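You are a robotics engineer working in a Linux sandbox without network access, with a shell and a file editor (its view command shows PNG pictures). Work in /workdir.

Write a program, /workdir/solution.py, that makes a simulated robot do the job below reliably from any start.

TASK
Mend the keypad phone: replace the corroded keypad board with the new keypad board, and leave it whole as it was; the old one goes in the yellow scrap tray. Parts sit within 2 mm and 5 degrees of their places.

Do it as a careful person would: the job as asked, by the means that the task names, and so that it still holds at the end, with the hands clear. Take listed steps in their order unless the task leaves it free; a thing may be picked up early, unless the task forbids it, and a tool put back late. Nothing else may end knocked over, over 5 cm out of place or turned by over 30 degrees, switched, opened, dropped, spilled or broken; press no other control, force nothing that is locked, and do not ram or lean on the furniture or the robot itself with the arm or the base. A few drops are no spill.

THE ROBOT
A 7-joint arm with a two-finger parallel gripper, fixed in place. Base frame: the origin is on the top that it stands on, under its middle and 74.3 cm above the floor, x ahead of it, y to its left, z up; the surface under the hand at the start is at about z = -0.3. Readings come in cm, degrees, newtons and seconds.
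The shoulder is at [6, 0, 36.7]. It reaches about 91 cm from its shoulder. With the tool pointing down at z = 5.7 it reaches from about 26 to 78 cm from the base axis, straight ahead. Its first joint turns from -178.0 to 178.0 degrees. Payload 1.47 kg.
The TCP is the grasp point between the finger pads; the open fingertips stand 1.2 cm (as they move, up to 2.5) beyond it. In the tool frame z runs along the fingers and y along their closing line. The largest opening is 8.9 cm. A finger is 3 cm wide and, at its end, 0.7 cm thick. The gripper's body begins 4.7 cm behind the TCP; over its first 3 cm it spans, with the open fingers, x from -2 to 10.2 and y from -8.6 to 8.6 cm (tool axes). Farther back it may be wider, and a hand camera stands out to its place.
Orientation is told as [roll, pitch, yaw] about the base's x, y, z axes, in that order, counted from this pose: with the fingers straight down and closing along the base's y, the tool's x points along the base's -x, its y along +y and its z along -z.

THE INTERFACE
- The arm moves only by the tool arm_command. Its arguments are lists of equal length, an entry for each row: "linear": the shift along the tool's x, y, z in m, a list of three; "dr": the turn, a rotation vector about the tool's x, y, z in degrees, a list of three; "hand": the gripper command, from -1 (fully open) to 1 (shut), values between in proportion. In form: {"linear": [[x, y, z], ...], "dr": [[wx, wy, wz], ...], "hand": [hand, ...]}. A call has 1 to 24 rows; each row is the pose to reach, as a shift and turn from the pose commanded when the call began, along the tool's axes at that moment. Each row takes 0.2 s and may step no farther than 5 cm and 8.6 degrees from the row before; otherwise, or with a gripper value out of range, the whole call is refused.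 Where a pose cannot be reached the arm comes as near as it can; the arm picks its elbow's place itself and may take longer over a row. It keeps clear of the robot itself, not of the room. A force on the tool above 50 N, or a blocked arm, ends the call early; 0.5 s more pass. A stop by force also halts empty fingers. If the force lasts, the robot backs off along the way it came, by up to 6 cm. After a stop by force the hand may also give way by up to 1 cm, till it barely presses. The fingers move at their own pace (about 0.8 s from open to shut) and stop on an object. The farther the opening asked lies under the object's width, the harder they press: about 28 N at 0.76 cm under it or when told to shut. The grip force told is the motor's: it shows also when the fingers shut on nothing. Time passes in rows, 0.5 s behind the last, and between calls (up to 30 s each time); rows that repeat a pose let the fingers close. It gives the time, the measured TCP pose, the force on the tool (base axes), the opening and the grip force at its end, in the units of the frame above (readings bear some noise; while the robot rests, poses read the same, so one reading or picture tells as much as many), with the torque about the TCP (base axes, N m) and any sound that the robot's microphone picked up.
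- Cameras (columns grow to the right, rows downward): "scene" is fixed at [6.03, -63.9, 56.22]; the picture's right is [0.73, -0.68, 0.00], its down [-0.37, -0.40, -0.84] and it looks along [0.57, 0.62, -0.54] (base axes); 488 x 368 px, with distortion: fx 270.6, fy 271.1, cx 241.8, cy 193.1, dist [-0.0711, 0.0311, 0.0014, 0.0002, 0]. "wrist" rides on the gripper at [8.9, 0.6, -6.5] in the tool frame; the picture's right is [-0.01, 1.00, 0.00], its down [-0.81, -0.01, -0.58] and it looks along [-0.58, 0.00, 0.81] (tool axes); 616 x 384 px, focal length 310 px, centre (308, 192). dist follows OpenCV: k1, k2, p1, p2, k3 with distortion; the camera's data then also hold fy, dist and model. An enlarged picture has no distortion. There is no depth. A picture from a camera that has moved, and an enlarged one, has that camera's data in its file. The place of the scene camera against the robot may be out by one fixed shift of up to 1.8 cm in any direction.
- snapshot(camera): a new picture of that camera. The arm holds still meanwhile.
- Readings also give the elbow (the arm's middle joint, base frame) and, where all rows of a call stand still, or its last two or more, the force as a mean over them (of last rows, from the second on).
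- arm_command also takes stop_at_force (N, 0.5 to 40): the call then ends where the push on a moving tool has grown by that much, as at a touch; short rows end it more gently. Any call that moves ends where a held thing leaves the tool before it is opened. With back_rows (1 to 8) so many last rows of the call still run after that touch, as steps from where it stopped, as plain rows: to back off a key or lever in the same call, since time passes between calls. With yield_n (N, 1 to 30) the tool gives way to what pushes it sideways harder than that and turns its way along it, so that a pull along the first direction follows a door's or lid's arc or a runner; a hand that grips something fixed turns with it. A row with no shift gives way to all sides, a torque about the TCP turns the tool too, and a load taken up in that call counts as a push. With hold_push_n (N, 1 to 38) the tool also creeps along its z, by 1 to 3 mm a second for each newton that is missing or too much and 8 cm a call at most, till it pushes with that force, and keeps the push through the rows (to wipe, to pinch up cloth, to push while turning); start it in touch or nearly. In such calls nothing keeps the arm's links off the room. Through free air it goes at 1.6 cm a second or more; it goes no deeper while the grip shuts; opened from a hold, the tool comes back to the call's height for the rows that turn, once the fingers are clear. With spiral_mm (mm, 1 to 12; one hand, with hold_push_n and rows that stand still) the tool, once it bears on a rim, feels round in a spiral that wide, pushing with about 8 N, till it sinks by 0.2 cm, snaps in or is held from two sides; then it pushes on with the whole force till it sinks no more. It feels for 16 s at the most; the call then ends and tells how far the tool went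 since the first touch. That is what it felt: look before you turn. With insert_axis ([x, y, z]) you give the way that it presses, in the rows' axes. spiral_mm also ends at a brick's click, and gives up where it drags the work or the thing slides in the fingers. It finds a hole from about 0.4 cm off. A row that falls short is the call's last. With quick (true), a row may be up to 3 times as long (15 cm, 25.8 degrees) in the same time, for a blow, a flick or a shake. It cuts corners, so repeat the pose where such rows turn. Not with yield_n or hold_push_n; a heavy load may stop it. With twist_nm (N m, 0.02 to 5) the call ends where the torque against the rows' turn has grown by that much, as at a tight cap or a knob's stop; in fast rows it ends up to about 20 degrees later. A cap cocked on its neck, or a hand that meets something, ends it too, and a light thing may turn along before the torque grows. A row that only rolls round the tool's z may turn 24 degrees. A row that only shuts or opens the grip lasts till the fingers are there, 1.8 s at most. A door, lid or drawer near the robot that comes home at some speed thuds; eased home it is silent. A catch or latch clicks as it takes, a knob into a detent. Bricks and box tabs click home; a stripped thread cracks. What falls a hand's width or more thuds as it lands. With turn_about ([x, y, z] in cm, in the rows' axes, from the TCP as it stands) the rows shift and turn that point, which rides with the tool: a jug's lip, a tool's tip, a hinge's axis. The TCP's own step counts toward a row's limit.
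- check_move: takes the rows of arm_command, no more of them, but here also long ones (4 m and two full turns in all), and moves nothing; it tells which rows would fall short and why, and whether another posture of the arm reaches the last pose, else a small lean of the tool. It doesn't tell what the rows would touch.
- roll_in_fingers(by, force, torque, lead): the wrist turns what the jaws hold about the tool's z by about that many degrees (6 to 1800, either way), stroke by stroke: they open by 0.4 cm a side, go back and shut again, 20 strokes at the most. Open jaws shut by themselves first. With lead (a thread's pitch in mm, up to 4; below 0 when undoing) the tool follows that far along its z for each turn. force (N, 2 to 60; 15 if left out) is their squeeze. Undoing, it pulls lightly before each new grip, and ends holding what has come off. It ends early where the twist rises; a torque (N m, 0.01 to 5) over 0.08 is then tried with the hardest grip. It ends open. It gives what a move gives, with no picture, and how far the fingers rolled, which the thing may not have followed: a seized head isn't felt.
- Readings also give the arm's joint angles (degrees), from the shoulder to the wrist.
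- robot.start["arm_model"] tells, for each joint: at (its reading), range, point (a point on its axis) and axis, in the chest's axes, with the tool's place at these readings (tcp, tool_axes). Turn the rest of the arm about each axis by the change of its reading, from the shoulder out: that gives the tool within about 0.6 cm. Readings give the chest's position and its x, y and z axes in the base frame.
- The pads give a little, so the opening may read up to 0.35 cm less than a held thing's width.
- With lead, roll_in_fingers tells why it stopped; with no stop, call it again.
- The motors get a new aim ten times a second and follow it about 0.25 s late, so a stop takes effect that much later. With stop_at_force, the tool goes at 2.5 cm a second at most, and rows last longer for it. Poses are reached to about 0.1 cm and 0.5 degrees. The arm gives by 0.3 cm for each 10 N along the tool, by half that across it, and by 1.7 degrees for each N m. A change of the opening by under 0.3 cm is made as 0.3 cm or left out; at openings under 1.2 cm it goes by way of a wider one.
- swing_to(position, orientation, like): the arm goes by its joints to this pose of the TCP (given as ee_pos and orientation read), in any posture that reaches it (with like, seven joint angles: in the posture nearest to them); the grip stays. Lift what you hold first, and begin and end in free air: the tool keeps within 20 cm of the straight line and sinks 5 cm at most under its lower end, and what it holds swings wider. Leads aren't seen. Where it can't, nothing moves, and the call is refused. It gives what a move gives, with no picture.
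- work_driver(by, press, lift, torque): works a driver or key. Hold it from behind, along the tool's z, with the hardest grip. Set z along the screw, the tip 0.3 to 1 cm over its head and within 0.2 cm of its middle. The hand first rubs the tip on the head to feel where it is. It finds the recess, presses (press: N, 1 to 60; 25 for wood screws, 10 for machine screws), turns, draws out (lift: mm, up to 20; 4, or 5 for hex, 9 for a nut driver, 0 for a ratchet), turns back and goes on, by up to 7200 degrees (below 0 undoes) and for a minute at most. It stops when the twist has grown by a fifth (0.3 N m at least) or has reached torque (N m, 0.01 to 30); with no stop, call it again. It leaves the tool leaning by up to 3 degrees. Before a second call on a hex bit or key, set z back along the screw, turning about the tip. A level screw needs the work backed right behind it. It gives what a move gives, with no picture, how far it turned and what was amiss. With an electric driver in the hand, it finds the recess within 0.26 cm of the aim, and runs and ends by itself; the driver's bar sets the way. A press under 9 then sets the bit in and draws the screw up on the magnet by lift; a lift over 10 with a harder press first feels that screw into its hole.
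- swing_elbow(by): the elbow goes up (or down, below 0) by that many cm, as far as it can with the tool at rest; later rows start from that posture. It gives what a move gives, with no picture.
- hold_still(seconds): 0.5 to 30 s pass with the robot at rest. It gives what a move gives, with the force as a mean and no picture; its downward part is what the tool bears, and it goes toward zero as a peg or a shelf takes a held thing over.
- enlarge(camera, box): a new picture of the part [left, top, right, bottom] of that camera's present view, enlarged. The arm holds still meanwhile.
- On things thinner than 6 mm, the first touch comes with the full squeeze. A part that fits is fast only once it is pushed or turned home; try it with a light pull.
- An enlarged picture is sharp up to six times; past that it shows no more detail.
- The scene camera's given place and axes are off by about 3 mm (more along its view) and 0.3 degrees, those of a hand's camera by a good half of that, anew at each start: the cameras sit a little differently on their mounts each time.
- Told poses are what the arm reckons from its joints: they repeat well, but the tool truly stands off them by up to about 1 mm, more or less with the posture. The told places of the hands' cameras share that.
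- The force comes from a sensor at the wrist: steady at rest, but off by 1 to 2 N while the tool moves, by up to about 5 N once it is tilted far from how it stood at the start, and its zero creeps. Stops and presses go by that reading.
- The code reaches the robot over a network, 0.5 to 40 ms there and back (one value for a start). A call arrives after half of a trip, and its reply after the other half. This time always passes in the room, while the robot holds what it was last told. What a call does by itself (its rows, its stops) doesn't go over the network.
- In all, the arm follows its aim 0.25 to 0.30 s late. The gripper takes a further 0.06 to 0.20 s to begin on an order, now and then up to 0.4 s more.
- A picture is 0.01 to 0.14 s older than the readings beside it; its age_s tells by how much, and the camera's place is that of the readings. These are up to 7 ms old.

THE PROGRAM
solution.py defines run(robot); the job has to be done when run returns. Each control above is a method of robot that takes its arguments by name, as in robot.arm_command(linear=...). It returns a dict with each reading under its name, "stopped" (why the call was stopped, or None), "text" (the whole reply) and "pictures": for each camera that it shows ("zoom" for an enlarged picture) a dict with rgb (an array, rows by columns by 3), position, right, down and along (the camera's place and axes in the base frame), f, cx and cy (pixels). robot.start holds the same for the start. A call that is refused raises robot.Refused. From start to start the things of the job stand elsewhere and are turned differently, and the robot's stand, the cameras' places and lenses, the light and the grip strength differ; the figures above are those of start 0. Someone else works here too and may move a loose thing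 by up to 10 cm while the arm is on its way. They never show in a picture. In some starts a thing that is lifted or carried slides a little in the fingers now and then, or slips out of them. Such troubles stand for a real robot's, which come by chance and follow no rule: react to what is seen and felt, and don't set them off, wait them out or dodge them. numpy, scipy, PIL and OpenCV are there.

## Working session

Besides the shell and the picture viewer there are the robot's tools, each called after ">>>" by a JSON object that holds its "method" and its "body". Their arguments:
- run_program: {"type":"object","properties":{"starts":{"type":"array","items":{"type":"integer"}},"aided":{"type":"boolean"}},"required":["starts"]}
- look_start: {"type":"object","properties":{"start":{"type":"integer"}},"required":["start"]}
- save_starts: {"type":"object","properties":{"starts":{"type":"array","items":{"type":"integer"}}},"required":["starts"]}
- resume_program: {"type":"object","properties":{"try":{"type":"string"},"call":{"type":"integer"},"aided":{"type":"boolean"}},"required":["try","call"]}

Start 0 reads:
t: 0.0
ee_pos: [23.33, 34.76, 32.86]
orientation: [0.0, 0.1, 0.0]
ft_force: [0.0, 0.0, 0.0]
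torque: [0.0, 0.0, 0.0]
finger_gap: 8.89
grasp_force: 0.1
joint angles: [55.4, -15.5, 7.5, 132.7, 2.3, 62.8, -118.4]
elbow: [3.79, -1.89, 66.3]
chest position: [0.0, -0.0, 36.7]
chest axes: [[1.0, -0.0002, 0.0], [0.0002, 1.0, 0.0], [0.0, 0.0, 1.0]]
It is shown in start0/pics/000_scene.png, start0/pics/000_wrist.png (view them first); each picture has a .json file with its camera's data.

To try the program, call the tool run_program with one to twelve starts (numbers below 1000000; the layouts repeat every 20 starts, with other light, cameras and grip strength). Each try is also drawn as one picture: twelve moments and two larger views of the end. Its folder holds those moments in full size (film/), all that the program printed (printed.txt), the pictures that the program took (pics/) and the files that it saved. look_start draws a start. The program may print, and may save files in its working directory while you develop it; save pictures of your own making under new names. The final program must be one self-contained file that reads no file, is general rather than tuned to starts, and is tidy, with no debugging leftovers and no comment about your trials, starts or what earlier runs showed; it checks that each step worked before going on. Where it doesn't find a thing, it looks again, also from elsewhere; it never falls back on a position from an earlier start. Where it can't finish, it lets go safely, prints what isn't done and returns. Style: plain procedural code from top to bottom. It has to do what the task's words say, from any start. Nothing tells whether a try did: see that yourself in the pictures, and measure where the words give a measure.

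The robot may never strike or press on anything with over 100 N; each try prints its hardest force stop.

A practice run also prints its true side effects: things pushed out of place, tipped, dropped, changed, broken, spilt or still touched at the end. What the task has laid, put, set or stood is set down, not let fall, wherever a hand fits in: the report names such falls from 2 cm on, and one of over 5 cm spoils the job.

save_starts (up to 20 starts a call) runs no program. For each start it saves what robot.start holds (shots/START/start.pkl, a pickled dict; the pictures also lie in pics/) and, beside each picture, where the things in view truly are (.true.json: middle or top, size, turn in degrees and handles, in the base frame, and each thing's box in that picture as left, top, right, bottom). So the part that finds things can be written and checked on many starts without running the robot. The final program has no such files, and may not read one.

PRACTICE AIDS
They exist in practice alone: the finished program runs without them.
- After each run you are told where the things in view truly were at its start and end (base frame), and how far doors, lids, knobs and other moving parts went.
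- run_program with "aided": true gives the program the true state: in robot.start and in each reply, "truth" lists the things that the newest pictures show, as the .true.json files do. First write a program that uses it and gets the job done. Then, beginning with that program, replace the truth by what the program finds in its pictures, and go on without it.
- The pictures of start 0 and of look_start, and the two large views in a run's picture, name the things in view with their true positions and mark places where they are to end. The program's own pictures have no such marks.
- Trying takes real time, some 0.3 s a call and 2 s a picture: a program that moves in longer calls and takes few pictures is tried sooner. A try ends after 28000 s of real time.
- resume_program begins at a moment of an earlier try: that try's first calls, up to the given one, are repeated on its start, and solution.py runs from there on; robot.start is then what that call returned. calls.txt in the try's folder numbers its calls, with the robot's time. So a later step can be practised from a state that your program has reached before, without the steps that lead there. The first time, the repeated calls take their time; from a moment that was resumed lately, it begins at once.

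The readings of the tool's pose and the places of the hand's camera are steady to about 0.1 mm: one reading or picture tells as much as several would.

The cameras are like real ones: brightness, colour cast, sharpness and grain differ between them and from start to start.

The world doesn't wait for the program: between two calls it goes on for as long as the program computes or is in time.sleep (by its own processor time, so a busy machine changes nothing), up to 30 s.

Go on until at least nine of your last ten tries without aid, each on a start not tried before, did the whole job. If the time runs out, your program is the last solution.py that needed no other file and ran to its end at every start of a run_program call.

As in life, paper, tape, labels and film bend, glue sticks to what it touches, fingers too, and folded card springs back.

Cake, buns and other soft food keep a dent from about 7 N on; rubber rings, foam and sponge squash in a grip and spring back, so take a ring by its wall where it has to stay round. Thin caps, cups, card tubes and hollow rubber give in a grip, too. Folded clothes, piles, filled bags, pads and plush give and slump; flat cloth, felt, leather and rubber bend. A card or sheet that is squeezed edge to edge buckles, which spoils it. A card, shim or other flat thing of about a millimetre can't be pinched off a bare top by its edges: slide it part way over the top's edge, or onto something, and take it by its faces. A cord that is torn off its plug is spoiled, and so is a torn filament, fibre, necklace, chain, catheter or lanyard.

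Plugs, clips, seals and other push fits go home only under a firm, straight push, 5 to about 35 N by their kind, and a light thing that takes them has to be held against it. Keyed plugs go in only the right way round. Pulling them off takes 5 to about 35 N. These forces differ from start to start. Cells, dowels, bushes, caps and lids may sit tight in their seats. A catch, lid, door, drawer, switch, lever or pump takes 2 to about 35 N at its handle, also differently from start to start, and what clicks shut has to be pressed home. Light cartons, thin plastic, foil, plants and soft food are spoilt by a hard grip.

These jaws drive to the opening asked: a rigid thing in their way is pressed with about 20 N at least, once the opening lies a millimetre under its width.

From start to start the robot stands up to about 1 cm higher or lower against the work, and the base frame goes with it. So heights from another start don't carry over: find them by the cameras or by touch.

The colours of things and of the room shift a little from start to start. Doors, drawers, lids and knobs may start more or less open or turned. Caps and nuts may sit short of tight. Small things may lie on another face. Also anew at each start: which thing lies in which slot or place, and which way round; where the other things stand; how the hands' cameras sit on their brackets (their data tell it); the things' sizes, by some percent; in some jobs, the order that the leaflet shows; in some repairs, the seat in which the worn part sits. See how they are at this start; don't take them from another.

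```bash
cd /workdir; ls -laR . | head -50; cat start0/pics/*.json; nproc; free -g; python3 -V
```

```text
.:
total 16
drwxr-xr-x  4 agent agent 4096 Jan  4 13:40 .
drwxr-xr-x 22 root  root  4096 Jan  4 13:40 ..
drwxr-xr-x  2 agent agent 4096 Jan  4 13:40 pics
drwxr-xr-x  3 agent agent 4096 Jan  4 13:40 start0

./pics:
total 8
drwxr-xr-x 2 agent agent 4096 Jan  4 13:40 .
drwxr-xr-x 4 agent agent 4096 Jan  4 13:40 ..

./start0:
total 12
drwxr-xr-x 3 agent agent 4096 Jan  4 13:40 .
drwxr-xr-x 4 agent agent 4096 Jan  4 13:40 ..
drwxr-xr-x 2 agent agent 4096 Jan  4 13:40 pics

./start0/pics:
total 564
drwxr-xr-x 2 agent agent   4096 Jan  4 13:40 .
drwxr-xr-x 3 agent agent   4096 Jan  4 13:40 ..
-rw-r--r-- 1 agent agent    269 Jan  1  1970 000_scene.json
-rw-r--r-- 1 agent agent 238963 Jan  1  1970 000_scene.png
-rw-r--r-- 1 agent agent    191 Jan  1  1970 000_wrist.json
-rw-r--r-- 1 agent agent 319249 Jan  1  1970 000_wrist.png
{"position": [6.03, -63.9, 56.22], "right": [0.7323, -0.681, 0.0], "down": [-0.3695, -0.3973, -0.84], "along": [0.5721, 0.6151, -0.5426], "f": 270.6, "cx": 241.8, "cy": 193.1, "fy": 271.1, "dist": [-0.0711, 0.0311, 0.0014, 0.0002, 0], "model": "radial", "age_s": 0.018}{"position": [14.41, 35.27, 39.4], "right": [0.0092, 1.0, 0.0008], "down": [0.8148, -0.0079, 0.5797], "along": [0.5797, -0.0046, -0.8148], "f": 309.9, "cx": 308.0, "cy": 192.0, "age_s": 0.04}2
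               total        used        free      shared  buff/cache   available
Mem:               3           0           3           0           0           3
Swap:              0           0           0
Python 3.13.15
```

View /workdir/start0/pics/000_scene.png

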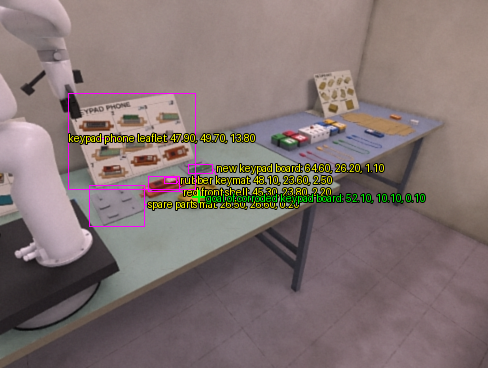

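View /workdir/start0/pics/000_wrist.png

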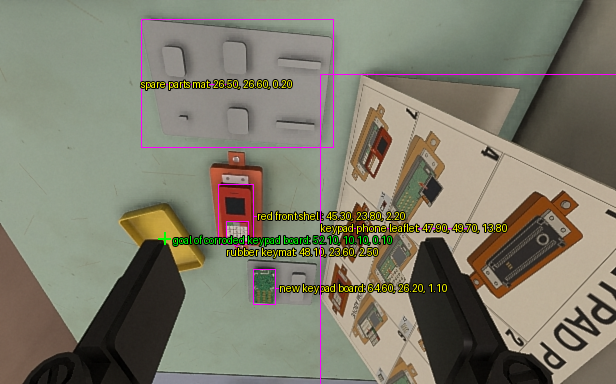

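>>> {"method": "save_starts", "body": {"starts": [0,1,2,3,4,5,6,7,8,9,10,11,12,13,14,15,16,17,18,19]}}

```text
shots/0: start.pkl, pics/000_scene.true.json, pics/000_wrist.true.json
shots/1: start.pkl, pics/000_scene.true.json, pics/000_wrist.true.json
shots/2: start.pkl, pics/000_scene.true.json, pics/000_wrist.true.json
shots/3: start.pkl, pics/000_scene.true.json, pics/000_wrist.true.json
shots/4: start.pkl, pics/000_scene.true.json, pics/000_wrist.true.json
shots/5: start.pkl, pics/000_scene.true.json, pics/000_wrist.true.json
shots/6: start.pkl, pics/000_scene.true.json, pics/000_wrist.true.json
shots/7: start.pkl, pics/000_scene.true.json, pics/000_wrist.true.json
shots/8: start.pkl, pics/000_scene.true.json, pics/000_wrist.true.json
shots/9: start.pkl, pics/000_scene.true.json, pics/000_wrist.true.json
shots/10: start.pkl, pics/000_scene.true.json, pics/000_wrist.true.json
shots/11: start.pkl, pics/000_scene.true.json, pics/000_wrist.true.json
shots/12: start.pkl, pics/000_scene.true.json, pics/000_wrist.true.json
shots/13: start.pkl, pics/000_scene.true.json, pics/000_wrist.true.json
shots/14: start.pkl, pics/000_scene.true.json, pics/000_wrist.true.json
shots/15: start.pkl, pics/000_scene.true.json, pics/000_wrist.true.json
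shots/16: start.pkl, pics/000_scene.true.json, pics/000_wrist.true.json
shots/17: start.pkl, pics/000_scene.true.json, pics/000_wrist.true.json
shots/18: start.pkl, pics/000_scene.true.json, pics/000_wrist.true.json
shots/19: start.pkl, pics/000_scene.true.json, pics/000_wrist.true.json
```

>>> {"method": "look_start", "body": {"start": 1}}

```text
t: 0.0
ee_pos: [30.97, 39.55, 30.7]
orientation: [0.0, 0.0, 0.0]
ft_force: [0.0, 0.0, 0.0]
torque: [0.0, 0.0, 0.0]
finger_gap: 8.88
grasp_force: 0.0
joint angles: [51.9, 0.9, 5.8, 119.4, 0.0, 59.7, -122.2]
elbow: [9.09, 4.79, 65.89]
chest position: [-0.0, 0.01, 36.71]
chest axes: [[1.0, 0.0004, 0.0], [-0.0004, 1.0, 0.0], [0.0, 0.0, 1.0]]
pictures: runs/002_start1/pics/000_scene.png, runs/002_start1/pics/000_wrist.png
```

```bash
cd /workdir; cat shots/0/pics/000_wrist.true.json; echo; cat shots/0/pics/000_scene.true.json; echo; ls shots/0/pics; python3 -c "
import pickle
d=pickle.load(open('shots/0/start.pkl','rb'))
for k,v in d.items():
    if k=='pictures':
        for c,p in v.items():
            print(c,{a:(b if a!='rgb' else b.shape) for a,b in p.items()})
    else: print(k,v)
"; pip list 2>/dev/null
```

```text
{"time_s": 0.0, "things": [{"name": "new keypad board", "centre": [64.6, 26.2, 1.1], "size": [10.4, 4.0, 0.5], "yaw": -6.0, "tilt": 0, "foot_top_z": [0.9, 1.4], "box": [253, 269, 275, 304]}, {"name": "rubber keymat", "centre": [48.1, 23.6, 2.5], "size": [4.6, 3.8, 0.5], "yaw": -6.0, "tilt": 0, "foot_top_z": [2.3, 2.8], "box": [226, 221, 248, 241]}, {"name": "red front shell", "centre": [45.3, 23.8, 2.2], "size": [11.2, 4.7, 0.9], "yaw": -6.0, "tilt": 0, "foot_top_z": [1.8, 2.7], "box": [218, 184, 253, 244]}, {"name": "yellow scrap tray", "top": [52.1, 10.1, 0.1], "size": [12.8, 7.3], "yaw": 15.0}, {"name": "spare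 parts mat", "centre": [26.5, 26.6, 0.2], "size": [14.2, 21.9, 1.2], "yaw": -6.0, "tilt": 0, "foot_top_z": [-0.3, 0.8], "box": [141, 19, 333, 147]}, {"name": "keypad phone leaflet", "centre": [47.9, 49.7, 13.8], "size": [44.7, 20.5, 28.2], "yaw": -6.0, "tilt": 0, "foot_top_z": [-0.3, 27.9], "box": [320, 74, 616, 384]}]}
{"time_s": 0.0, "things": [{"name": "new keypad board", "centre": [64.6, 26.2, 1.1], "size": [10.4, 4.0, 0.5], "yaw": -6.0, "tilt": 0, "foot_top_z": [0.9, 1.4], "box": [188, 164, 212, 173]}, {"name": "rubber keymat", "centre": [48.1, 23.6, 2.5], "size": [4.6, 3.8, 0.5], "yaw": -6.0, "tilt": 0, "foot_top_z": [2.3, 2.8], "box": [164, 177, 176, 183]}, {"name": "red front shell", "centre": [45.3, 23.8, 2.2], "size": [11.2, 4.7, 0.9], "yaw": -6.0, "tilt": 0, "foot_top_z": [1.8, 2.7], "box": [148, 176, 179, 191]}, {"name": "yellow scrap tray", "top": [52.1, 10.1, 0.1], "size": [12.8, 7.3], "yaw": 15.0}, {"name": "spare parts mat", "centre": [26.5, 26.6, 0.2], "size": [14.2, 21.9, 1.2], "yaw": -6.0, "tilt": 0, "foot_top_z": [-0.3, 0.8], "box": [89, 185, 144, 226]}, {"name": "keypad phone leaflet", "centre": [47.9, 49.7, 13.8], "size": [44.7, 20.5, 28.2], "yaw": -6.0, "tilt": 0, "foot_top_z": [-0.3, 27.9], "box": [68, 93, 195, 189]}]}
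000_scene.json
000_scene.png
000_scene.true.json
000_wrist.json
000_wrist.png
000_wrist.true.json
stopped None
text t: 0.0
ee_pos: [23.33, 34.76, 32.86]
orientation: [0.0, 0.1, 0.0]
ft_force: [0.0, 0.0, 0.0]
torque: [0.0, 0.0, 0.0]
finger_gap: 8.89
grasp_force: 0.1
joint angles: [55.4, -15.5, 7.5, 132.7, 2.3, 62.8, -118.4]
elbow: [3.79, -1.89, 66.3]
chest position: [0.0, -0.0, 36.7]
chest axes: [[1.0, -0.0002, 0.0], [0.0002, 1.0, 0.0], [0.0, 0.0, 1.0]]
t 0.0
ee_pos [23.33, 34.76, 32.86]
orientation [0.0, 0.1, 0.0]
ft_force [0.0, 0.0, 0.0]
torque [0.0, 0.0, 0.0]
finger_gap 8.89
grasp_force 0.1
joint angles [55.4, -15.5, 7.5, 132.7, 2.3, 62.8, -118.4]
elbow [3.79, -1.89, 66.3]
chest position [0.0, -0.0, 36.7]
chest axes [[1.0, -0.0002, 0.0], [0.0002, 1.0, 0.0], [0.0, 0.0, 1.0]]
scene {'position': array([  6.03, -63.9 ,  56.22]), 'right': array([ 0.7323, -0.681 ,  0.    ]), 'down': array([-0.3695, -0.3973, -0.84  ]), 'along': array([ 0.5721,  0.6151, -0.5426]), 'f': 270.6, 'cx': 241.8, 'cy': 193.1, 'fy': 271.1, 'dist': array([-0.0711,  0.0311,  0.0014,  0.0002,  0.    ]), 'model': 'radial', 'age_s': 0.018, 'rgb': (368, 488, 3)}
wrist {'position': array([14.41, 35.27, 39.4 ]), 'right': array([9.2e-03, 1.0e+00, 8.0e-04]), 'down': array([ 0.8148, -0.0079,  0.5797]), 'along': array([ 0.5797, -0.0046, -0.8148]), 'f': 309.9, 'cx': 308.0, 'cy': 192.0, 'age_s': 0.04, 'rgb': (384, 616, 3)}
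arm_model {'at': [55.39, -15.54, 7.48, 132.66, 2.29, 62.84, -118.43], 'range': [[-175.0, 175.0], [-116.0, 118.0], [-175.0, 175.0], [-3.0, 181.0], [-175.0, 175.0], [-95.0, 178.0], [-175.0, 175.0]], 'point': [[6.0, 0.0, 0.0], [6.0, 0.0, 0.0], [1.54, -6.46, 28.23], [3.83, -1.94, 29.63], [19.75, 28.1, 20.84], [19.75, 28.1, 20.84], [23.36, 34.77, 11.13]], 'axis': [[0.0, 0.0, 1.0], [-0.823, 0.5681, 0.0], [-0.1522, -0.2205, 0.9635], [-0.8872, 0.4601, -0.0349], [0.4234, 0.7819, -0.4575], [-0.8792, 0.4765, 0.0007], [-0.0012, -0.0007, -1.0]], 'slides': [False, False, False, False, False, False, False], 'tcp': [23.34, 34.76, -3.85], 'tool_axes': [[-1.0, 0.0005, 0.0012], [0.0005, 1.0, -0.0007], [-0.0012, -0.0007, -1.0]]}
```

```bash
cd /workdir; python3 -c "
import pickle, numpy as np, cv2
for g in range(2):
  ims=[]
  for s in range(g*10,g*10+10):
    d=pickle.load(open(f'shots/{s}/start.pkl','rb'))
    im=np.array(d['pictures']['wrist']['rgb'])[:,:,::-1].copy()
    cv2.putText(im,str(s),(5,25),0,1,(0,0,255),2)
    ims.append(im)
    print(s,d['ee_pos'],d['orientation'],d['pictures']['scene']['position'])
  ims+= [ims[0]*0]*2
  cv2.imwrite(f'pics/all{g}.png',np.vstack([np.hstack(ims[i:i+3]) for i in range(0,12,3)]))
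"
```

```text
0 [23.33, 34.76, 32.86] [0.0, 0.1, 0.0] [  6.03 -63.9   56.22]
1 [30.97, 39.55, 30.7] [0.0, 0.0, 0.0] [  5.98 -48.84  56.41]
2 [43.86, -17.41, 33.64] [0.0, 0.0, 0.0] [39.64 48.72 72.12]
3 [28.67, 39.35, 26.94] [0.0, 0.0, 0.0] [  4.91 -63.44  72.1 ]
4 [45.79, -7.05, 30.54] [-0.1, -0.1, 0.2] [22.66 48.66 55.99]
5 [18.77, 38.18, 27.43] [0.0, 0.0, 0.0] [40.49 64.26 71.49]
6 [31.12, 19.66, 26.93] [0.0, 0.0, 0.0] [  4.79 -48.91  71.62]
7 [40.07, 12.34, 35.03] [0.0, 0.0, 0.0] [22.13 48.68 72.07]
8 [16.7, 32.19, 28.45] [0.0, -0.1, 0.0] [  5.48 -48.56  72.25]
9 [39.77, 15.99, 31.99] [0.0, 0.0, 0.0] [ 6.19 49.3  56.43]
10 [37.08, 13.38, 23.74] [0.1, -0.2, 0.2] [ 5.14 63.88 71.16]
11 [49.04, 21.11, 26.51] [0.0, 0.0, 0.0] [  5.56 -63.84  72.34]
12 [36.0, 31.9, 27.34] [0.0, 0.0, 0.1] [ 21.83 -48.39  56.46]
13 [44.36, -13.16, 33.73] [0.1, 0.0, 0.0] [  5.77 -64.31  71.41]
14 [48.1, 23.25, 27.96] [0.0, 0.0, -0.1] [ 6.18 64.36 55.54]
15 [39.69, -5.3, 34.54] [0.0, 0.0, 0.0] [  6.36 -64.32  55.74]
16 [29.5, -34.99, 32.91] [0.0, 0.0, 0.0] [ 5.88 48.66 56.02]
17 [47.34, 0.07, 24.89] [0.0, 0.0, -0.1] [21.79 48.82 55.23]
18 [53.14, -4.97, 24.34] [0.1, 0.0, -0.1] [22.97 49.33 72.09]
19 [42.95, 28.79, 31.44] [0.0, 0.0, -0.1] [ 5.8  49.56 71.88]
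```

View /workdir/pics/all0.png

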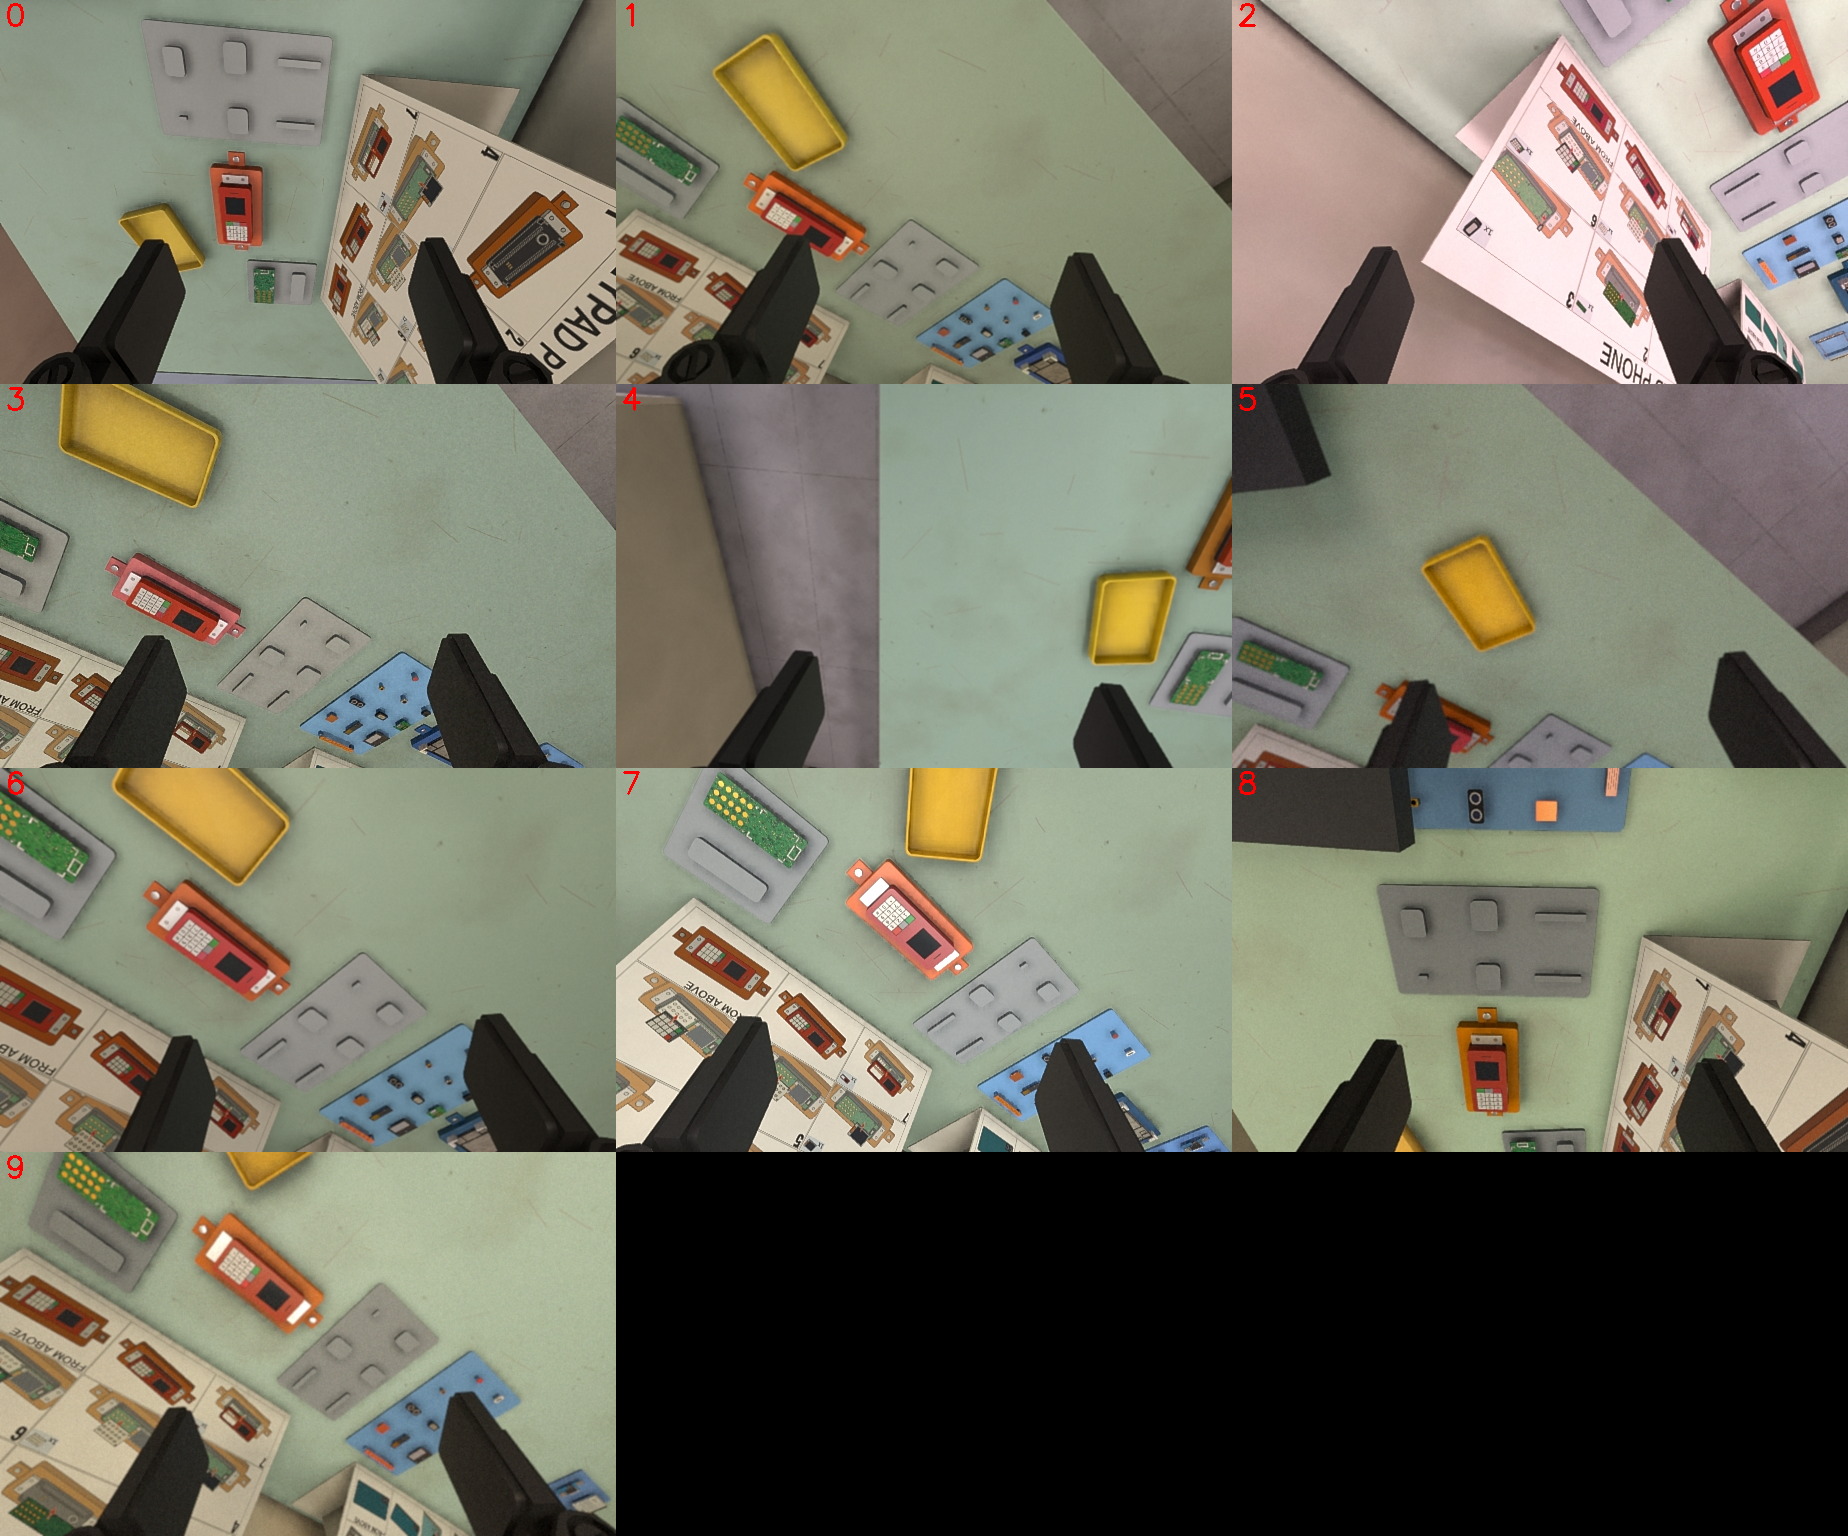

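View /workdir/pics/all1.png

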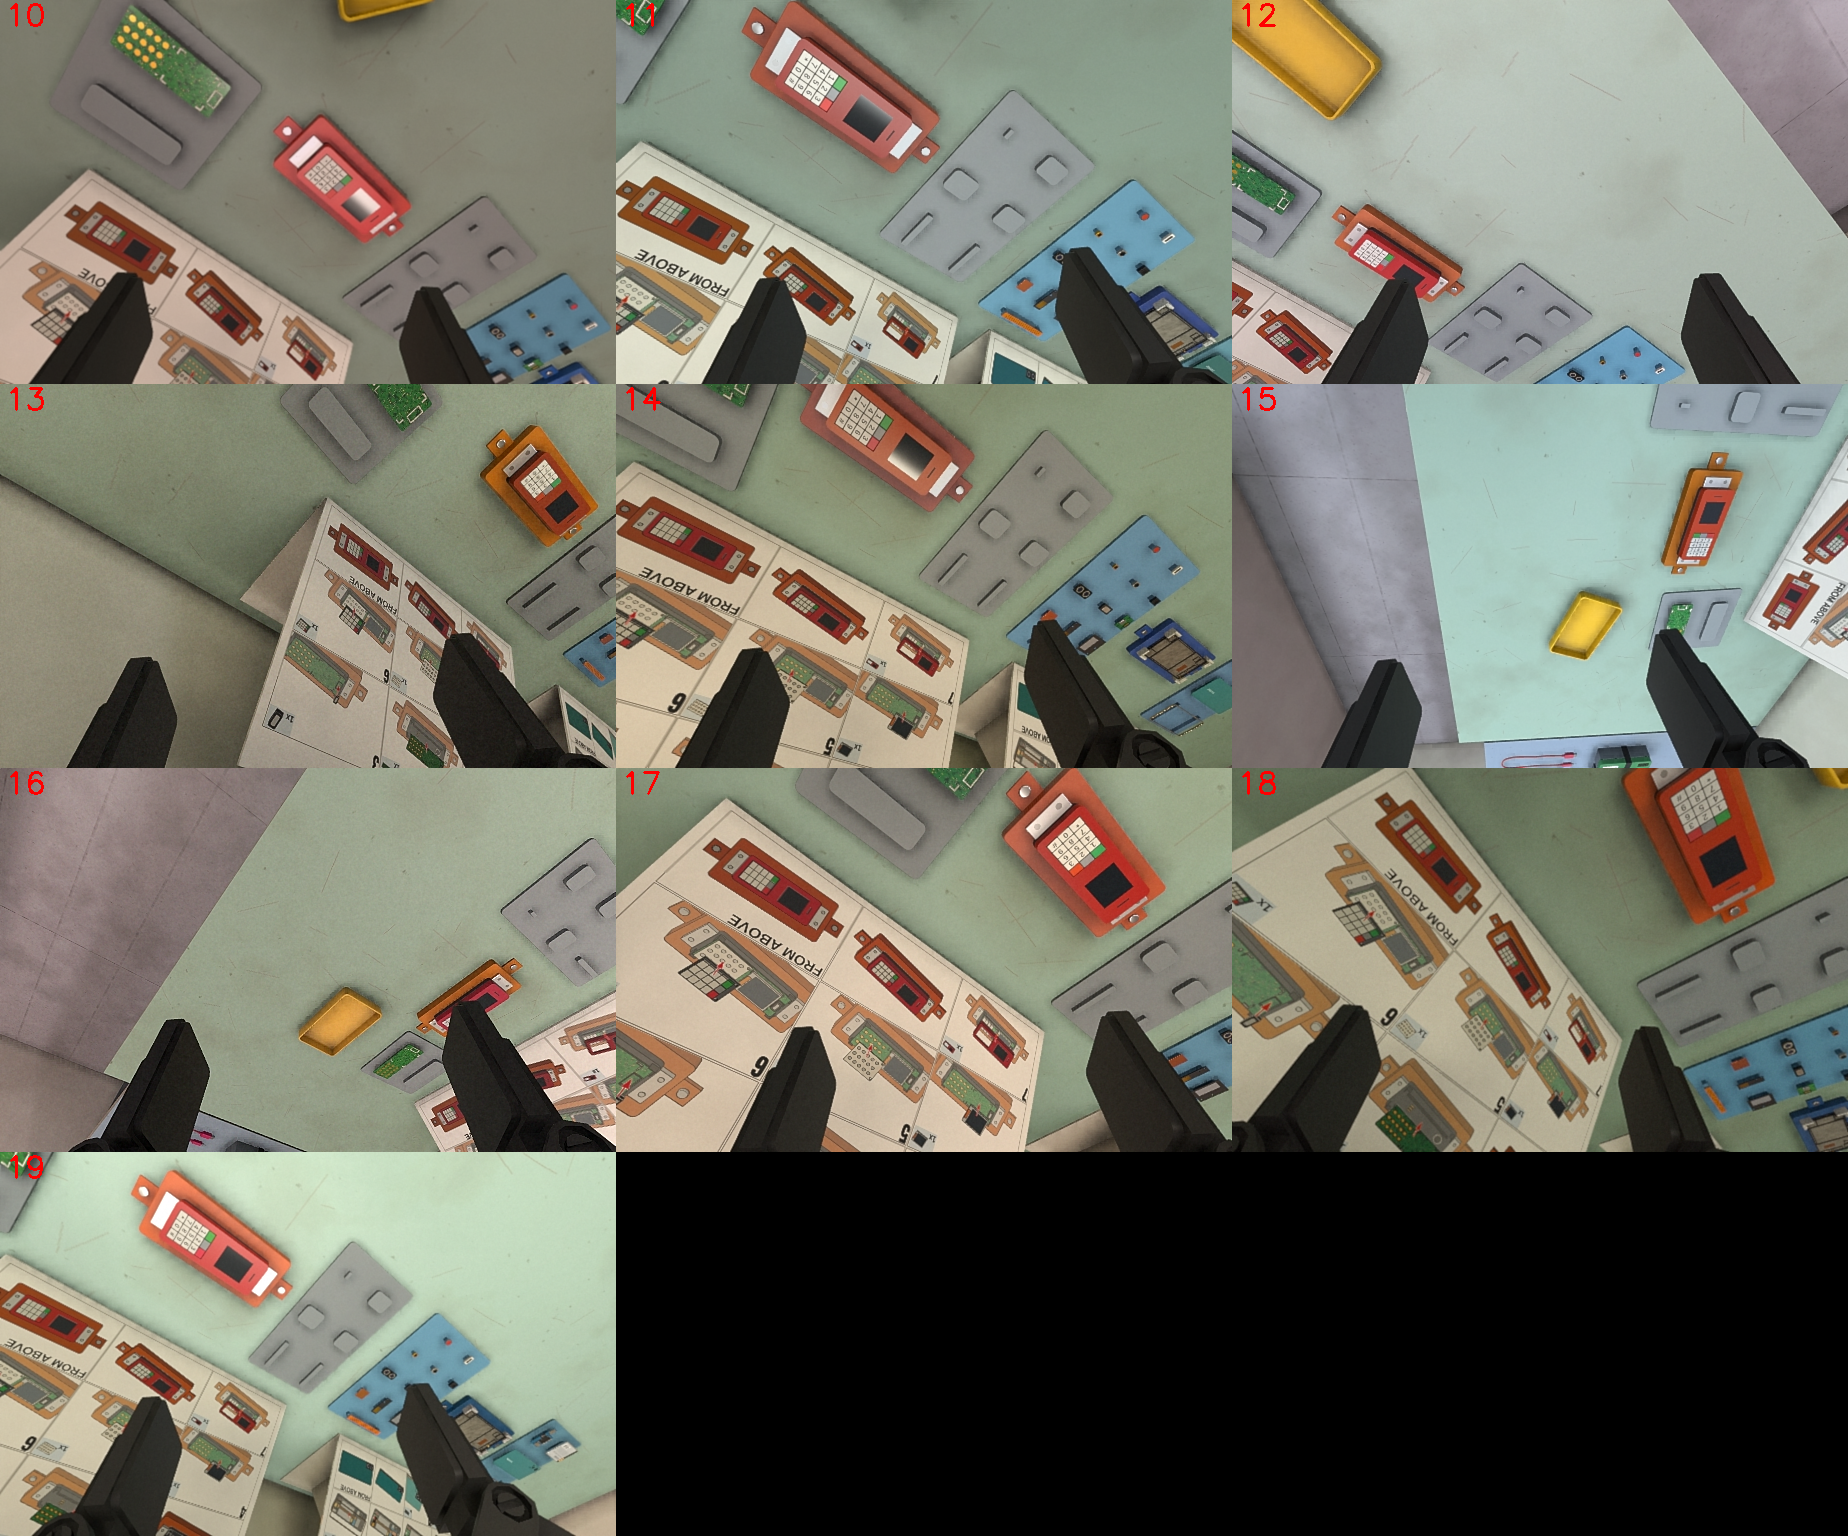

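```bash
cd /workdir; python3 -c "
import json
for s in range(20):
    T={}
    for c in ('scene','wrist'):
        for t in json.load(open(f'shots/{s}/pics/000_{c}.true.json'))['things']:
            t.pop('box',None); T[t['name']]=t
    print(s)
    for t in T.values(): print('   ',*t.values())
"
```

```text
0
    new keypad board [64.6, 26.2, 1.1] [10.4, 4.0, 0.5] -6.0 0 [0.9, 1.4]
    rubber keymat [48.1, 23.6, 2.5] [4.6, 3.8, 0.5] -6.0 0 [2.3, 2.8]
    red front shell [45.3, 23.8, 2.2] [11.2, 4.7, 0.9] -6.0 0 [1.8, 2.7]
    yellow scrap tray [52.1, 10.1, 0.1] [12.8, 7.3] 15.0
    spare parts mat [26.5, 26.6, 0.2] [14.2, 21.9, 1.2] -6.0 0 [-0.3, 0.8]
    keypad phone leaflet [47.9, 49.7, 13.8] [44.7, 20.5, 28.2] -6.0 0 [-0.3, 27.9]
1
    new keypad board [42.1, 1.3, 1.2] [10.8, 4.1, 0.5] -133.0 0 [1.0, 1.5]
    rubber keymat [50.7, 17.9, 2.7] [4.8, 3.9, 0.5] -128.0 0 [2.4, 3.0]
    red front shell [52.4, 20.2, 2.4] [11.6, 4.9, 1.0] -128.0 0 [1.9, 2.9]
    yellow scrap tray [35.1, 20.5, 0.9] [14.5, 8.8, 2.3] -151.0 0 [-0.3, 2.0]
2
    new keypad board [31.5, -3.5, 1.1] [11.0, 4.2, 0.5] -141.0 0 [0.9, 1.4]
    rubber keymat [42.3, 10.9, 2.7] [4.9, 4.0, 0.5] -138.0 0 [2.4, 2.9]
    red front shell [44.5, 12.9, 2.3] [11.9, 5.0, 1.0] -138.0 0 [1.8, 2.8]
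    yellow scrap tray [22.1, 6.6, 0.0] [13.6, 7.7] -116.0
    keypad phone leaflet [62.1, -6.6, 12.8] [41.8, 19.2, 26.4] -139.0 0 [-0.4, 26.0]
    circuit board mat [33.8, -6.4, 0.2] [14.5, 14.9, 1.2] -141.0 0 [-0.4, 0.9]
3
    new keypad board [35.0, 3.2, 1.0] [10.0, 3.9, 0.5] -128.0 0 [0.8, 1.2]
    rubber keymat [44.7, 19.8, 2.4] [4.4, 3.7, 0.5] -129.0 1 [2.1, 2.6]
    red front shell [46.4, 21.9, 2.0] [10.8, 4.5, 0.9] -129.0 0 [1.6, 2.5]
    yellow scrap tray [26.1, 23.4, 0.6] [13.5, 8.2, 2.1] -117.0 0 [-0.4, 1.7]
    spare parts mat [59.1, 36.1, 0.1] [12.6, 24.1, 1.1] -129.0 0 [-0.4, 0.7]
    vibration motor [61.1, 55.7, 1.0] [1.0, 1.0, 0.3] -129.0 0 [0.9, 1.2]
4
    new keypad board [68.7, 28.7, 0.9] [9.9, 3.8, 0.4] -1.0 0 [0.7, 1.2]
    rubber keymat [48.3, 24.7, 2.4] [4.4, 3.6, 0.5] -1.0 0 [2.1, 2.6]
    red front shell [45.6, 24.7, 2.1] [10.7, 4.5, 0.9] -1.0 0 [1.6, 2.5]
    yellow scrap tray [60.2, 16.4, 0.6] [13.3, 8.1, 2.1] 10.0 0 [-0.4, 1.7]
5
    new keypad board [36.7, 3.0, 1.2] [9.6, 3.7, 0.4] -132.0 0 [1.0, 1.5]
    rubber keymat [47.5, 17.8, 2.4] [4.3, 3.5, 0.4] -134.0 0 [2.2, 2.6]
    red front shell [49.3, 19.6, 2.1] [10.4, 4.4, 0.9] -134.0 0 [1.7, 2.6]
    yellow scrap tray [29.6, 29.8, 0.8] [13.0, 7.9, 2.0] -161.0 0 [-0.3, 1.8]
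6
    new keypad board [26.8, -6.6, 1.1] [10.0, 3.9, 0.5] -139.0 0 [0.9, 1.3]
    rubber keymat [38.6, 6.6, 2.4] [4.4, 3.7, 0.5] -140.0 0 [2.1, 2.7]
    red front shell [40.6, 8.3, 2.1] [10.8, 4.5, 0.9] -140.0 0 [1.6, 2.5]
    yellow scrap tray [25.9, 10.2, 0.7] [13.5, 8.2, 2.1] -137.0 0 [-0.4, 1.7]
    spare parts mat [55.7, 19.9, 0.2] [13.4, 23.4, 1.2] -140.0 0 [-0.4, 0.8]
    circuit board mat [29.1, -9.2, 0.2] [13.3, 13.6, 1.3] -139.0 0 [-0.4, 0.9]
    selfie camera [62.6, 33.9, 1.0] [0.7, 0.7, 0.3] -140.0 0 [0.8, 1.1]
    camera bezel [66.1, 29.3, 0.9] [2.8, 1.4, 0.2] -140.0 0 [0.8, 1.0]
7
    new keypad board [39.9, -6.3, 1.0] [10.9, 4.2, 0.5] -127.0 0 [0.7, 1.2]
    rubber keymat [49.1, 9.8, 2.6] [4.8, 4.0, 0.5] -132.0 0 [2.3, 2.9]
    red front shell [51.0, 11.9, 2.3] [11.7, 4.9, 1.0] -132.0 0 [1.8, 2.8]
    yellow scrap tray [34.5, 15.0, 0.8] [14.6, 8.9, 2.3] 180.0 0 [-0.4, 1.9]
    circuit board mat [42.9, -8.5, 0.2] [14.3, 14.8, 1.1] -127.0 0 [-0.4, 0.7]
    spare parts mat [64.4, 25.5, 0.2] [12.6, 23.2, 1.2] -132.0 0 [-0.4, 0.8]
    keypad phone leaflet [72.0, -6.0, 13.6] [44.3, 20.3, 28.0] -131.0 0 [-0.4, 27.6]
8
    new keypad board [64.9, 32.1, 1.1] [10.6, 4.1, 0.5] 8.0 0 [0.9, 1.4]
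    rubber keymat [47.8, 26.5, 2.5] [4.7, 3.9, 0.5] 3.0 0 [2.3, 2.8]
    red front shell [45.0, 26.4, 2.2] [11.4, 4.8, 1.0] 3.0 0 [1.8, 2.7]
    yellow scrap tray [63.7, 10.3, 0.0] [13.1, 7.5] 19.0
    copper heat plate [11.5, 31.7, 0.9] [1.7, 1.9, 0.1] 3.0 0 [0.8, 0.9]
    camera bezel [11.5, 25.4, 0.9] [2.8, 1.4, 0.2] 3.0 0 [0.8, 1.0]
    link ribbon [5.9, 37.1, 1.0] [7.9, 0.9, 0.4] 3.0 0 [0.8, 1.2]
    spare parts mat [25.9, 26.5, 0.2] [13.6, 23.2, 1.1] 3.0 0 [-0.4, 0.7]
    selfie camera [11.5, 19.9, 1.0] [0.7, 0.7, 0.3] 3.0 0 [0.8, 1.2]
    small parts mat [6.5, 25.6, 0.2] [14.2, 26.6, 1.2] 3.0 0 [-0.4, 0.8]
    keypad phone leaflet [43.6, 53.1, 12.4] [40.6, 18.6, 25.7] 2.0 0 [-0.4, 25.3]
    bare phone chassis [-14.0, 23.6, 1.2] [13.4, 6.0, 0.8] 3.0 0 [0.8, 1.6]
    smartphone leaflet [-15.3, 50.9, 12.4] [40.6, 18.6, 25.7] 3.0 0 [-0.4, 25.3]
9
    new keypad board [32.2, -7.2, 1.4] [10.6, 4.1, 0.5] -137.0 0 [1.1, 1.6]
    rubber keymat [41.2, 6.9, 2.9] [4.7, 3.9, 0.5] -137.0 0 [2.7, 3.2]
    red front shell [43.2, 8.8, 2.6] [11.5, 4.8, 1.0] -137.0 0 [2.1, 3.1]
    yellow scrap tray [24.6, 10.4, 1.1] [14.3, 8.7, 2.2] -156.0 0 [0.0, 2.2]
    spare parts mat [57.7, 21.2, 0.6] [13.6, 22.8, 1.2] -137.0 0 [0.0, 1.1]
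    circuit board mat [34.6, -9.7, 0.5] [13.4, 13.8, 1.1] -137.0 0 [0.0, 1.1]
    keypad phone leaflet [59.8, -12.7, 13.9] [44.2, 20.3, 27.9] -135.0 0 [0.0, 27.9]
    camera bezel [67.6, 31.2, 1.3] [3.1, 1.5, 0.2] -137.0 0 [1.2, 1.4]
10
    new keypad board [32.6, 2.7, 0.7] [9.7, 3.7, 0.4] -127.0 0 [0.5, 0.9]
    rubber keymat [41.6, 17.3, 1.9] [4.3, 3.5, 0.5] -130.0 2 [1.7, 2.2]
    red front shell [43.2, 19.3, 1.6] [10.4, 4.4, 0.9] -130.0 0 [1.2, 2.1]
    yellow scrap tray [20.7, 18.7, 0.3] [13.0, 7.9, 2.0] -162.0 0 [-0.8, 1.3]
    circuit board mat [35.5, 0.5, -0.1] [14.2, 14.6, 1.2] -127.0 0 [-0.8, 0.5]
    keypad phone leaflet [63.5, 2.7, 12.1] [40.6, 18.6, 25.6] -129.0 0 [-0.8, 24.9]
    spare parts mat [56.1, 33.3, -0.2] [12.9, 22.0, 1.1] -130.0 0 [-0.8, 0.3]
11
    new keypad board [36.2, -2.9, 1.3] [10.9, 4.2, 0.5] -141.0 0 [1.0, 1.5]
    rubber keymat [46.6, 13.1, 2.9] [4.8, 4.0, 0.5] -134.0 0 [2.7, 3.2]
    red front shell [48.6, 15.1, 2.6] [11.7, 4.9, 1.0] -134.0 0 [2.1, 3.1]
    yellow scrap tray [32.9, 20.3, 1.1] [14.7, 8.9, 2.3] -136.0 0 [-0.1, 2.2]
    spare parts mat [62.5, 28.1, 0.5] [14.1, 23.0, 1.2] -134.0 0 [-0.1, 1.1]
    keypad phone leaflet [74.0, 1.8, 14.0] [44.5, 20.4, 28.1] -136.0 0 [-0.1, 28.0]
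    selfie camera [68.2, 42.6, 1.3] [0.7, 0.7, 0.4] -134.0 0 [1.1, 1.5]
    camera bezel [72.0, 38.6, 1.2] [2.9, 1.4, 0.2] -134.0 0 [1.1, 1.3]
    circuit board mat [38.3, -5.5, 0.5] [13.0, 13.4, 1.1] -141.0 0 [-0.1, 1.0]
    copper heat plate [76.4, 33.9, 1.2] [1.7, 1.9, 0.1] -134.0 0 [1.1, 1.2]
    vibration motor [66.1, 47.8, 1.3] [1.1, 1.1, 0.4] -134.0 0 [1.1, 1.5]
    small camera module [71.8, 46.3, 1.3] [1.0, 1.0, 0.4] -134.0 0 [1.1, 1.5]
    narrow cover plate [79.7, 37.4, 1.2] [1.3, 4.2, 0.1] -134.0 0 [1.1, 1.2]
    small parts mat [76.0, 42.1, 0.5] [15.1, 26.6, 1.2] -134.0 0 [-0.1, 1.1]
    earpiece speaker [70.0, 51.8, 1.3] [0.7, 1.5, 0.3] -134.0 0 [1.1, 1.4]
12
    new keypad board [42.3, -1.8, 1.4] [9.8, 3.8, 0.4] -137.0 0 [1.1, 1.6]
    rubber keymat [52.3, 10.8, 2.6] [4.3, 3.6, 0.5] -136.0 1 [2.3, 2.9]
    red front shell [54.1, 12.6, 2.3] [10.5, 4.4, 0.9] -136.0 0 [1.9, 2.7]
    yellow scrap tray [28.5, 9.0, 0.9] [13.2, 8.0, 2.1] -140.0 0 [-0.1, 1.9]
    spare parts mat [68.4, 25.2, 0.5] [14.2, 21.7, 1.2] -136.0 0 [-0.1, 1.1]
13
    new keypad board [36.3, -1.9, 0.8] [10.5, 4.0, 0.5] -138.0 0 [0.6, 1.1]
    rubber keymat [47.6, 17.2, 2.2] [4.7, 3.8, 0.5] -131.0 0 [2.0, 2.5]
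    red front shell [49.4, 19.3, 1.9] [11.3, 4.8, 0.9] -131.0 0 [1.4, 2.4]
    yellow scrap tray [27.5, 11.4, -0.3] [12.9, 7.4] -131.0
    circuit board mat [38.5, -4.4, 0.0] [12.9, 13.2, 1.3] -138.0 0 [-0.7, 0.6]
    keypad phone leaflet [70.0, 1.3, 12.6] [42.1, 19.3, 26.6] -131.0 0 [-0.7, 25.9]
14
    new keypad board [36.8, 6.7, 0.6] [10.8, 4.1, 0.5] -128.0 0 [0.4, 0.8]
    rubber keymat [43.4, 20.9, 2.1] [4.8, 3.9, 0.5] -130.0 0 [1.8, 2.3]
    red front shell [45.2, 23.1, 1.8] [11.6, 4.9, 1.0] -130.0 0 [1.3, 2.2]
    yellow scrap tray [26.1, 12.5, 0.2] [14.5, 8.8, 2.3] -135.0 0 [-0.9, 1.4]
    keypad phone leaflet [68.4, 8.0, 13.5] [45.5, 20.9, 28.7] -130.0 0 [-0.9, 27.8]
    spare parts mat [58.2, 37.0, -0.3] [13.0, 22.8, 1.2] -130.0 0 [-0.9, 0.3]
    circuit board mat [39.6, 4.4, -0.3] [14.1, 14.6, 1.3] -128.0 0 [-0.9, 0.4]
    camera bezel [66.9, 47.9, 0.4] [3.0, 1.4, 0.2] -130.0 0 [0.3, 0.5]
    copper heat plate [71.3, 43.8, 0.4] [1.9, 2.1, 0.1] -130.0 0 [0.3, 0.4]
    vibration motor [60.9, 56.4, 0.5] [1.0, 1.0, 0.3] -130.0 0 [0.3, 0.6]
15
    new keypad board [71.1, 22.1, 0.6] [10.2, 3.9, 0.5] -3.0 0 [0.4, 0.8]
    rubber keymat [52.7, 21.5, 2.1] [4.5, 3.7, 0.5] -7.0 0 [1.8, 2.3]
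    red front shell [50.0, 21.8, 1.7] [11.0, 4.6, 0.9] -7.0 0 [1.3, 2.2]
    yellow scrap tray [69.0, 4.3, -0.4] [12.6, 7.2] -27.0
16
    new keypad board [72.5, -22.7, 0.8] [10.0, 3.9, 0.5] -40.0 0 [0.6, 1.0]
    rubber keymat [60.1, -14.1, 2.2] [4.4, 3.7, 0.5] -44.0 0 [1.9, 2.5]
    red front shell [58.2, -12.3, 1.9] [10.8, 4.5, 0.9] -44.0 0 [1.4, 2.3]
    yellow scrap tray [61.2, -33.5, -0.2] [12.3, 7.0] -42.0
17
    new keypad board [38.5, -0.3, 0.5] [10.4, 4.0, 0.5] -133.0 0 [0.2, 0.7]
    rubber keymat [47.8, 11.9, 1.9] [4.6, 3.8, 0.5] -136.0 0 [1.7, 2.1]
    red front shell [49.7, 13.8, 1.6] [11.2, 4.7, 0.9] -136.0 0 [1.1, 2.1]
    yellow scrap tray [31.9, 19.5, 0.1] [14.0, 8.5, 2.2] -118.0 0 [-1.0, 1.2]
    keypad phone leaflet [64.2, -9.7, 12.8] [43.4, 19.9, 27.4] -135.0 0 [-1.0, 26.5]
    circuit board mat [41.0, -2.6, -0.4] [13.3, 13.7, 1.2] -133.0 0 [-1.0, 0.2]
    spare parts mat [64.2, 26.1, -0.4] [13.5, 24.0, 1.1] -136.0 0 [-1.0, 0.2]
18
    new keypad board [29.7, -3.9, 1.3] [10.8, 4.2, 0.5] -155.0 0 [1.0, 1.5]
    rubber keymat [47.3, 8.6, 2.8] [4.8, 4.0, 0.5] -139.0 0 [2.5, 3.0]
    red front shell [49.5, 10.5, 2.5] [11.7, 4.9, 1.0] -139.0 0 [2.0, 2.9]
    yellow scrap tray [37.4, 16.3, 0.9] [14.6, 8.9, 2.3] -125.0 0 [-0.2, 2.1]
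    keypad phone leaflet [66.9, -10.0, 12.2] [39.3, 18.0, 24.8] -140.0 0 [-0.2, 24.6]
    circuit board mat [31.2, -7.3, 0.4] [14.3, 14.7, 1.3] -155.0 0 [-0.2, 1.0]
    spare parts mat [64.5, 22.1, 0.4] [13.5, 23.2, 1.3] -139.0 0 [-0.2, 1.1]
19
    new keypad board [31.7, -0.5, 1.2] [11.1, 4.3, 0.5] -137.0 0 [0.9, 1.4]
    rubber keymat [42.9, 18.6, 2.8] [4.9, 4.0, 0.5] -130.0 0 [2.5, 3.0]
    red front shell [44.8, 20.8, 2.4] [11.9, 5.0, 1.0] -130.0 0 [1.9, 2.9]
    yellow scrap tray [24.0, 25.1, 0.9] [14.9, 9.0, 2.3] -165.0 0 [-0.3, 2.0]
    spare parts mat [57.8, 34.8, 0.3] [12.8, 24.1, 1.2] -130.0 0 [-0.3, 0.9]
    keypad phone leaflet [66.8, 5.3, 13.3] [43.0, 19.7, 27.2] -131.0 0 [-0.3, 26.9]
    camera bezel [66.3, 45.6, 1.1] [2.9, 1.4, 0.2] -130.0 0 [1.0, 1.2]
    copper heat plate [70.8, 41.5, 1.0] [1.8, 2.0, 0.1] -130.0 0 [1.0, 1.1]
    vibration motor [60.3, 54.2, 1.1] [1.1, 1.1, 0.4] -130.0 0 [1.0, 1.3]
```

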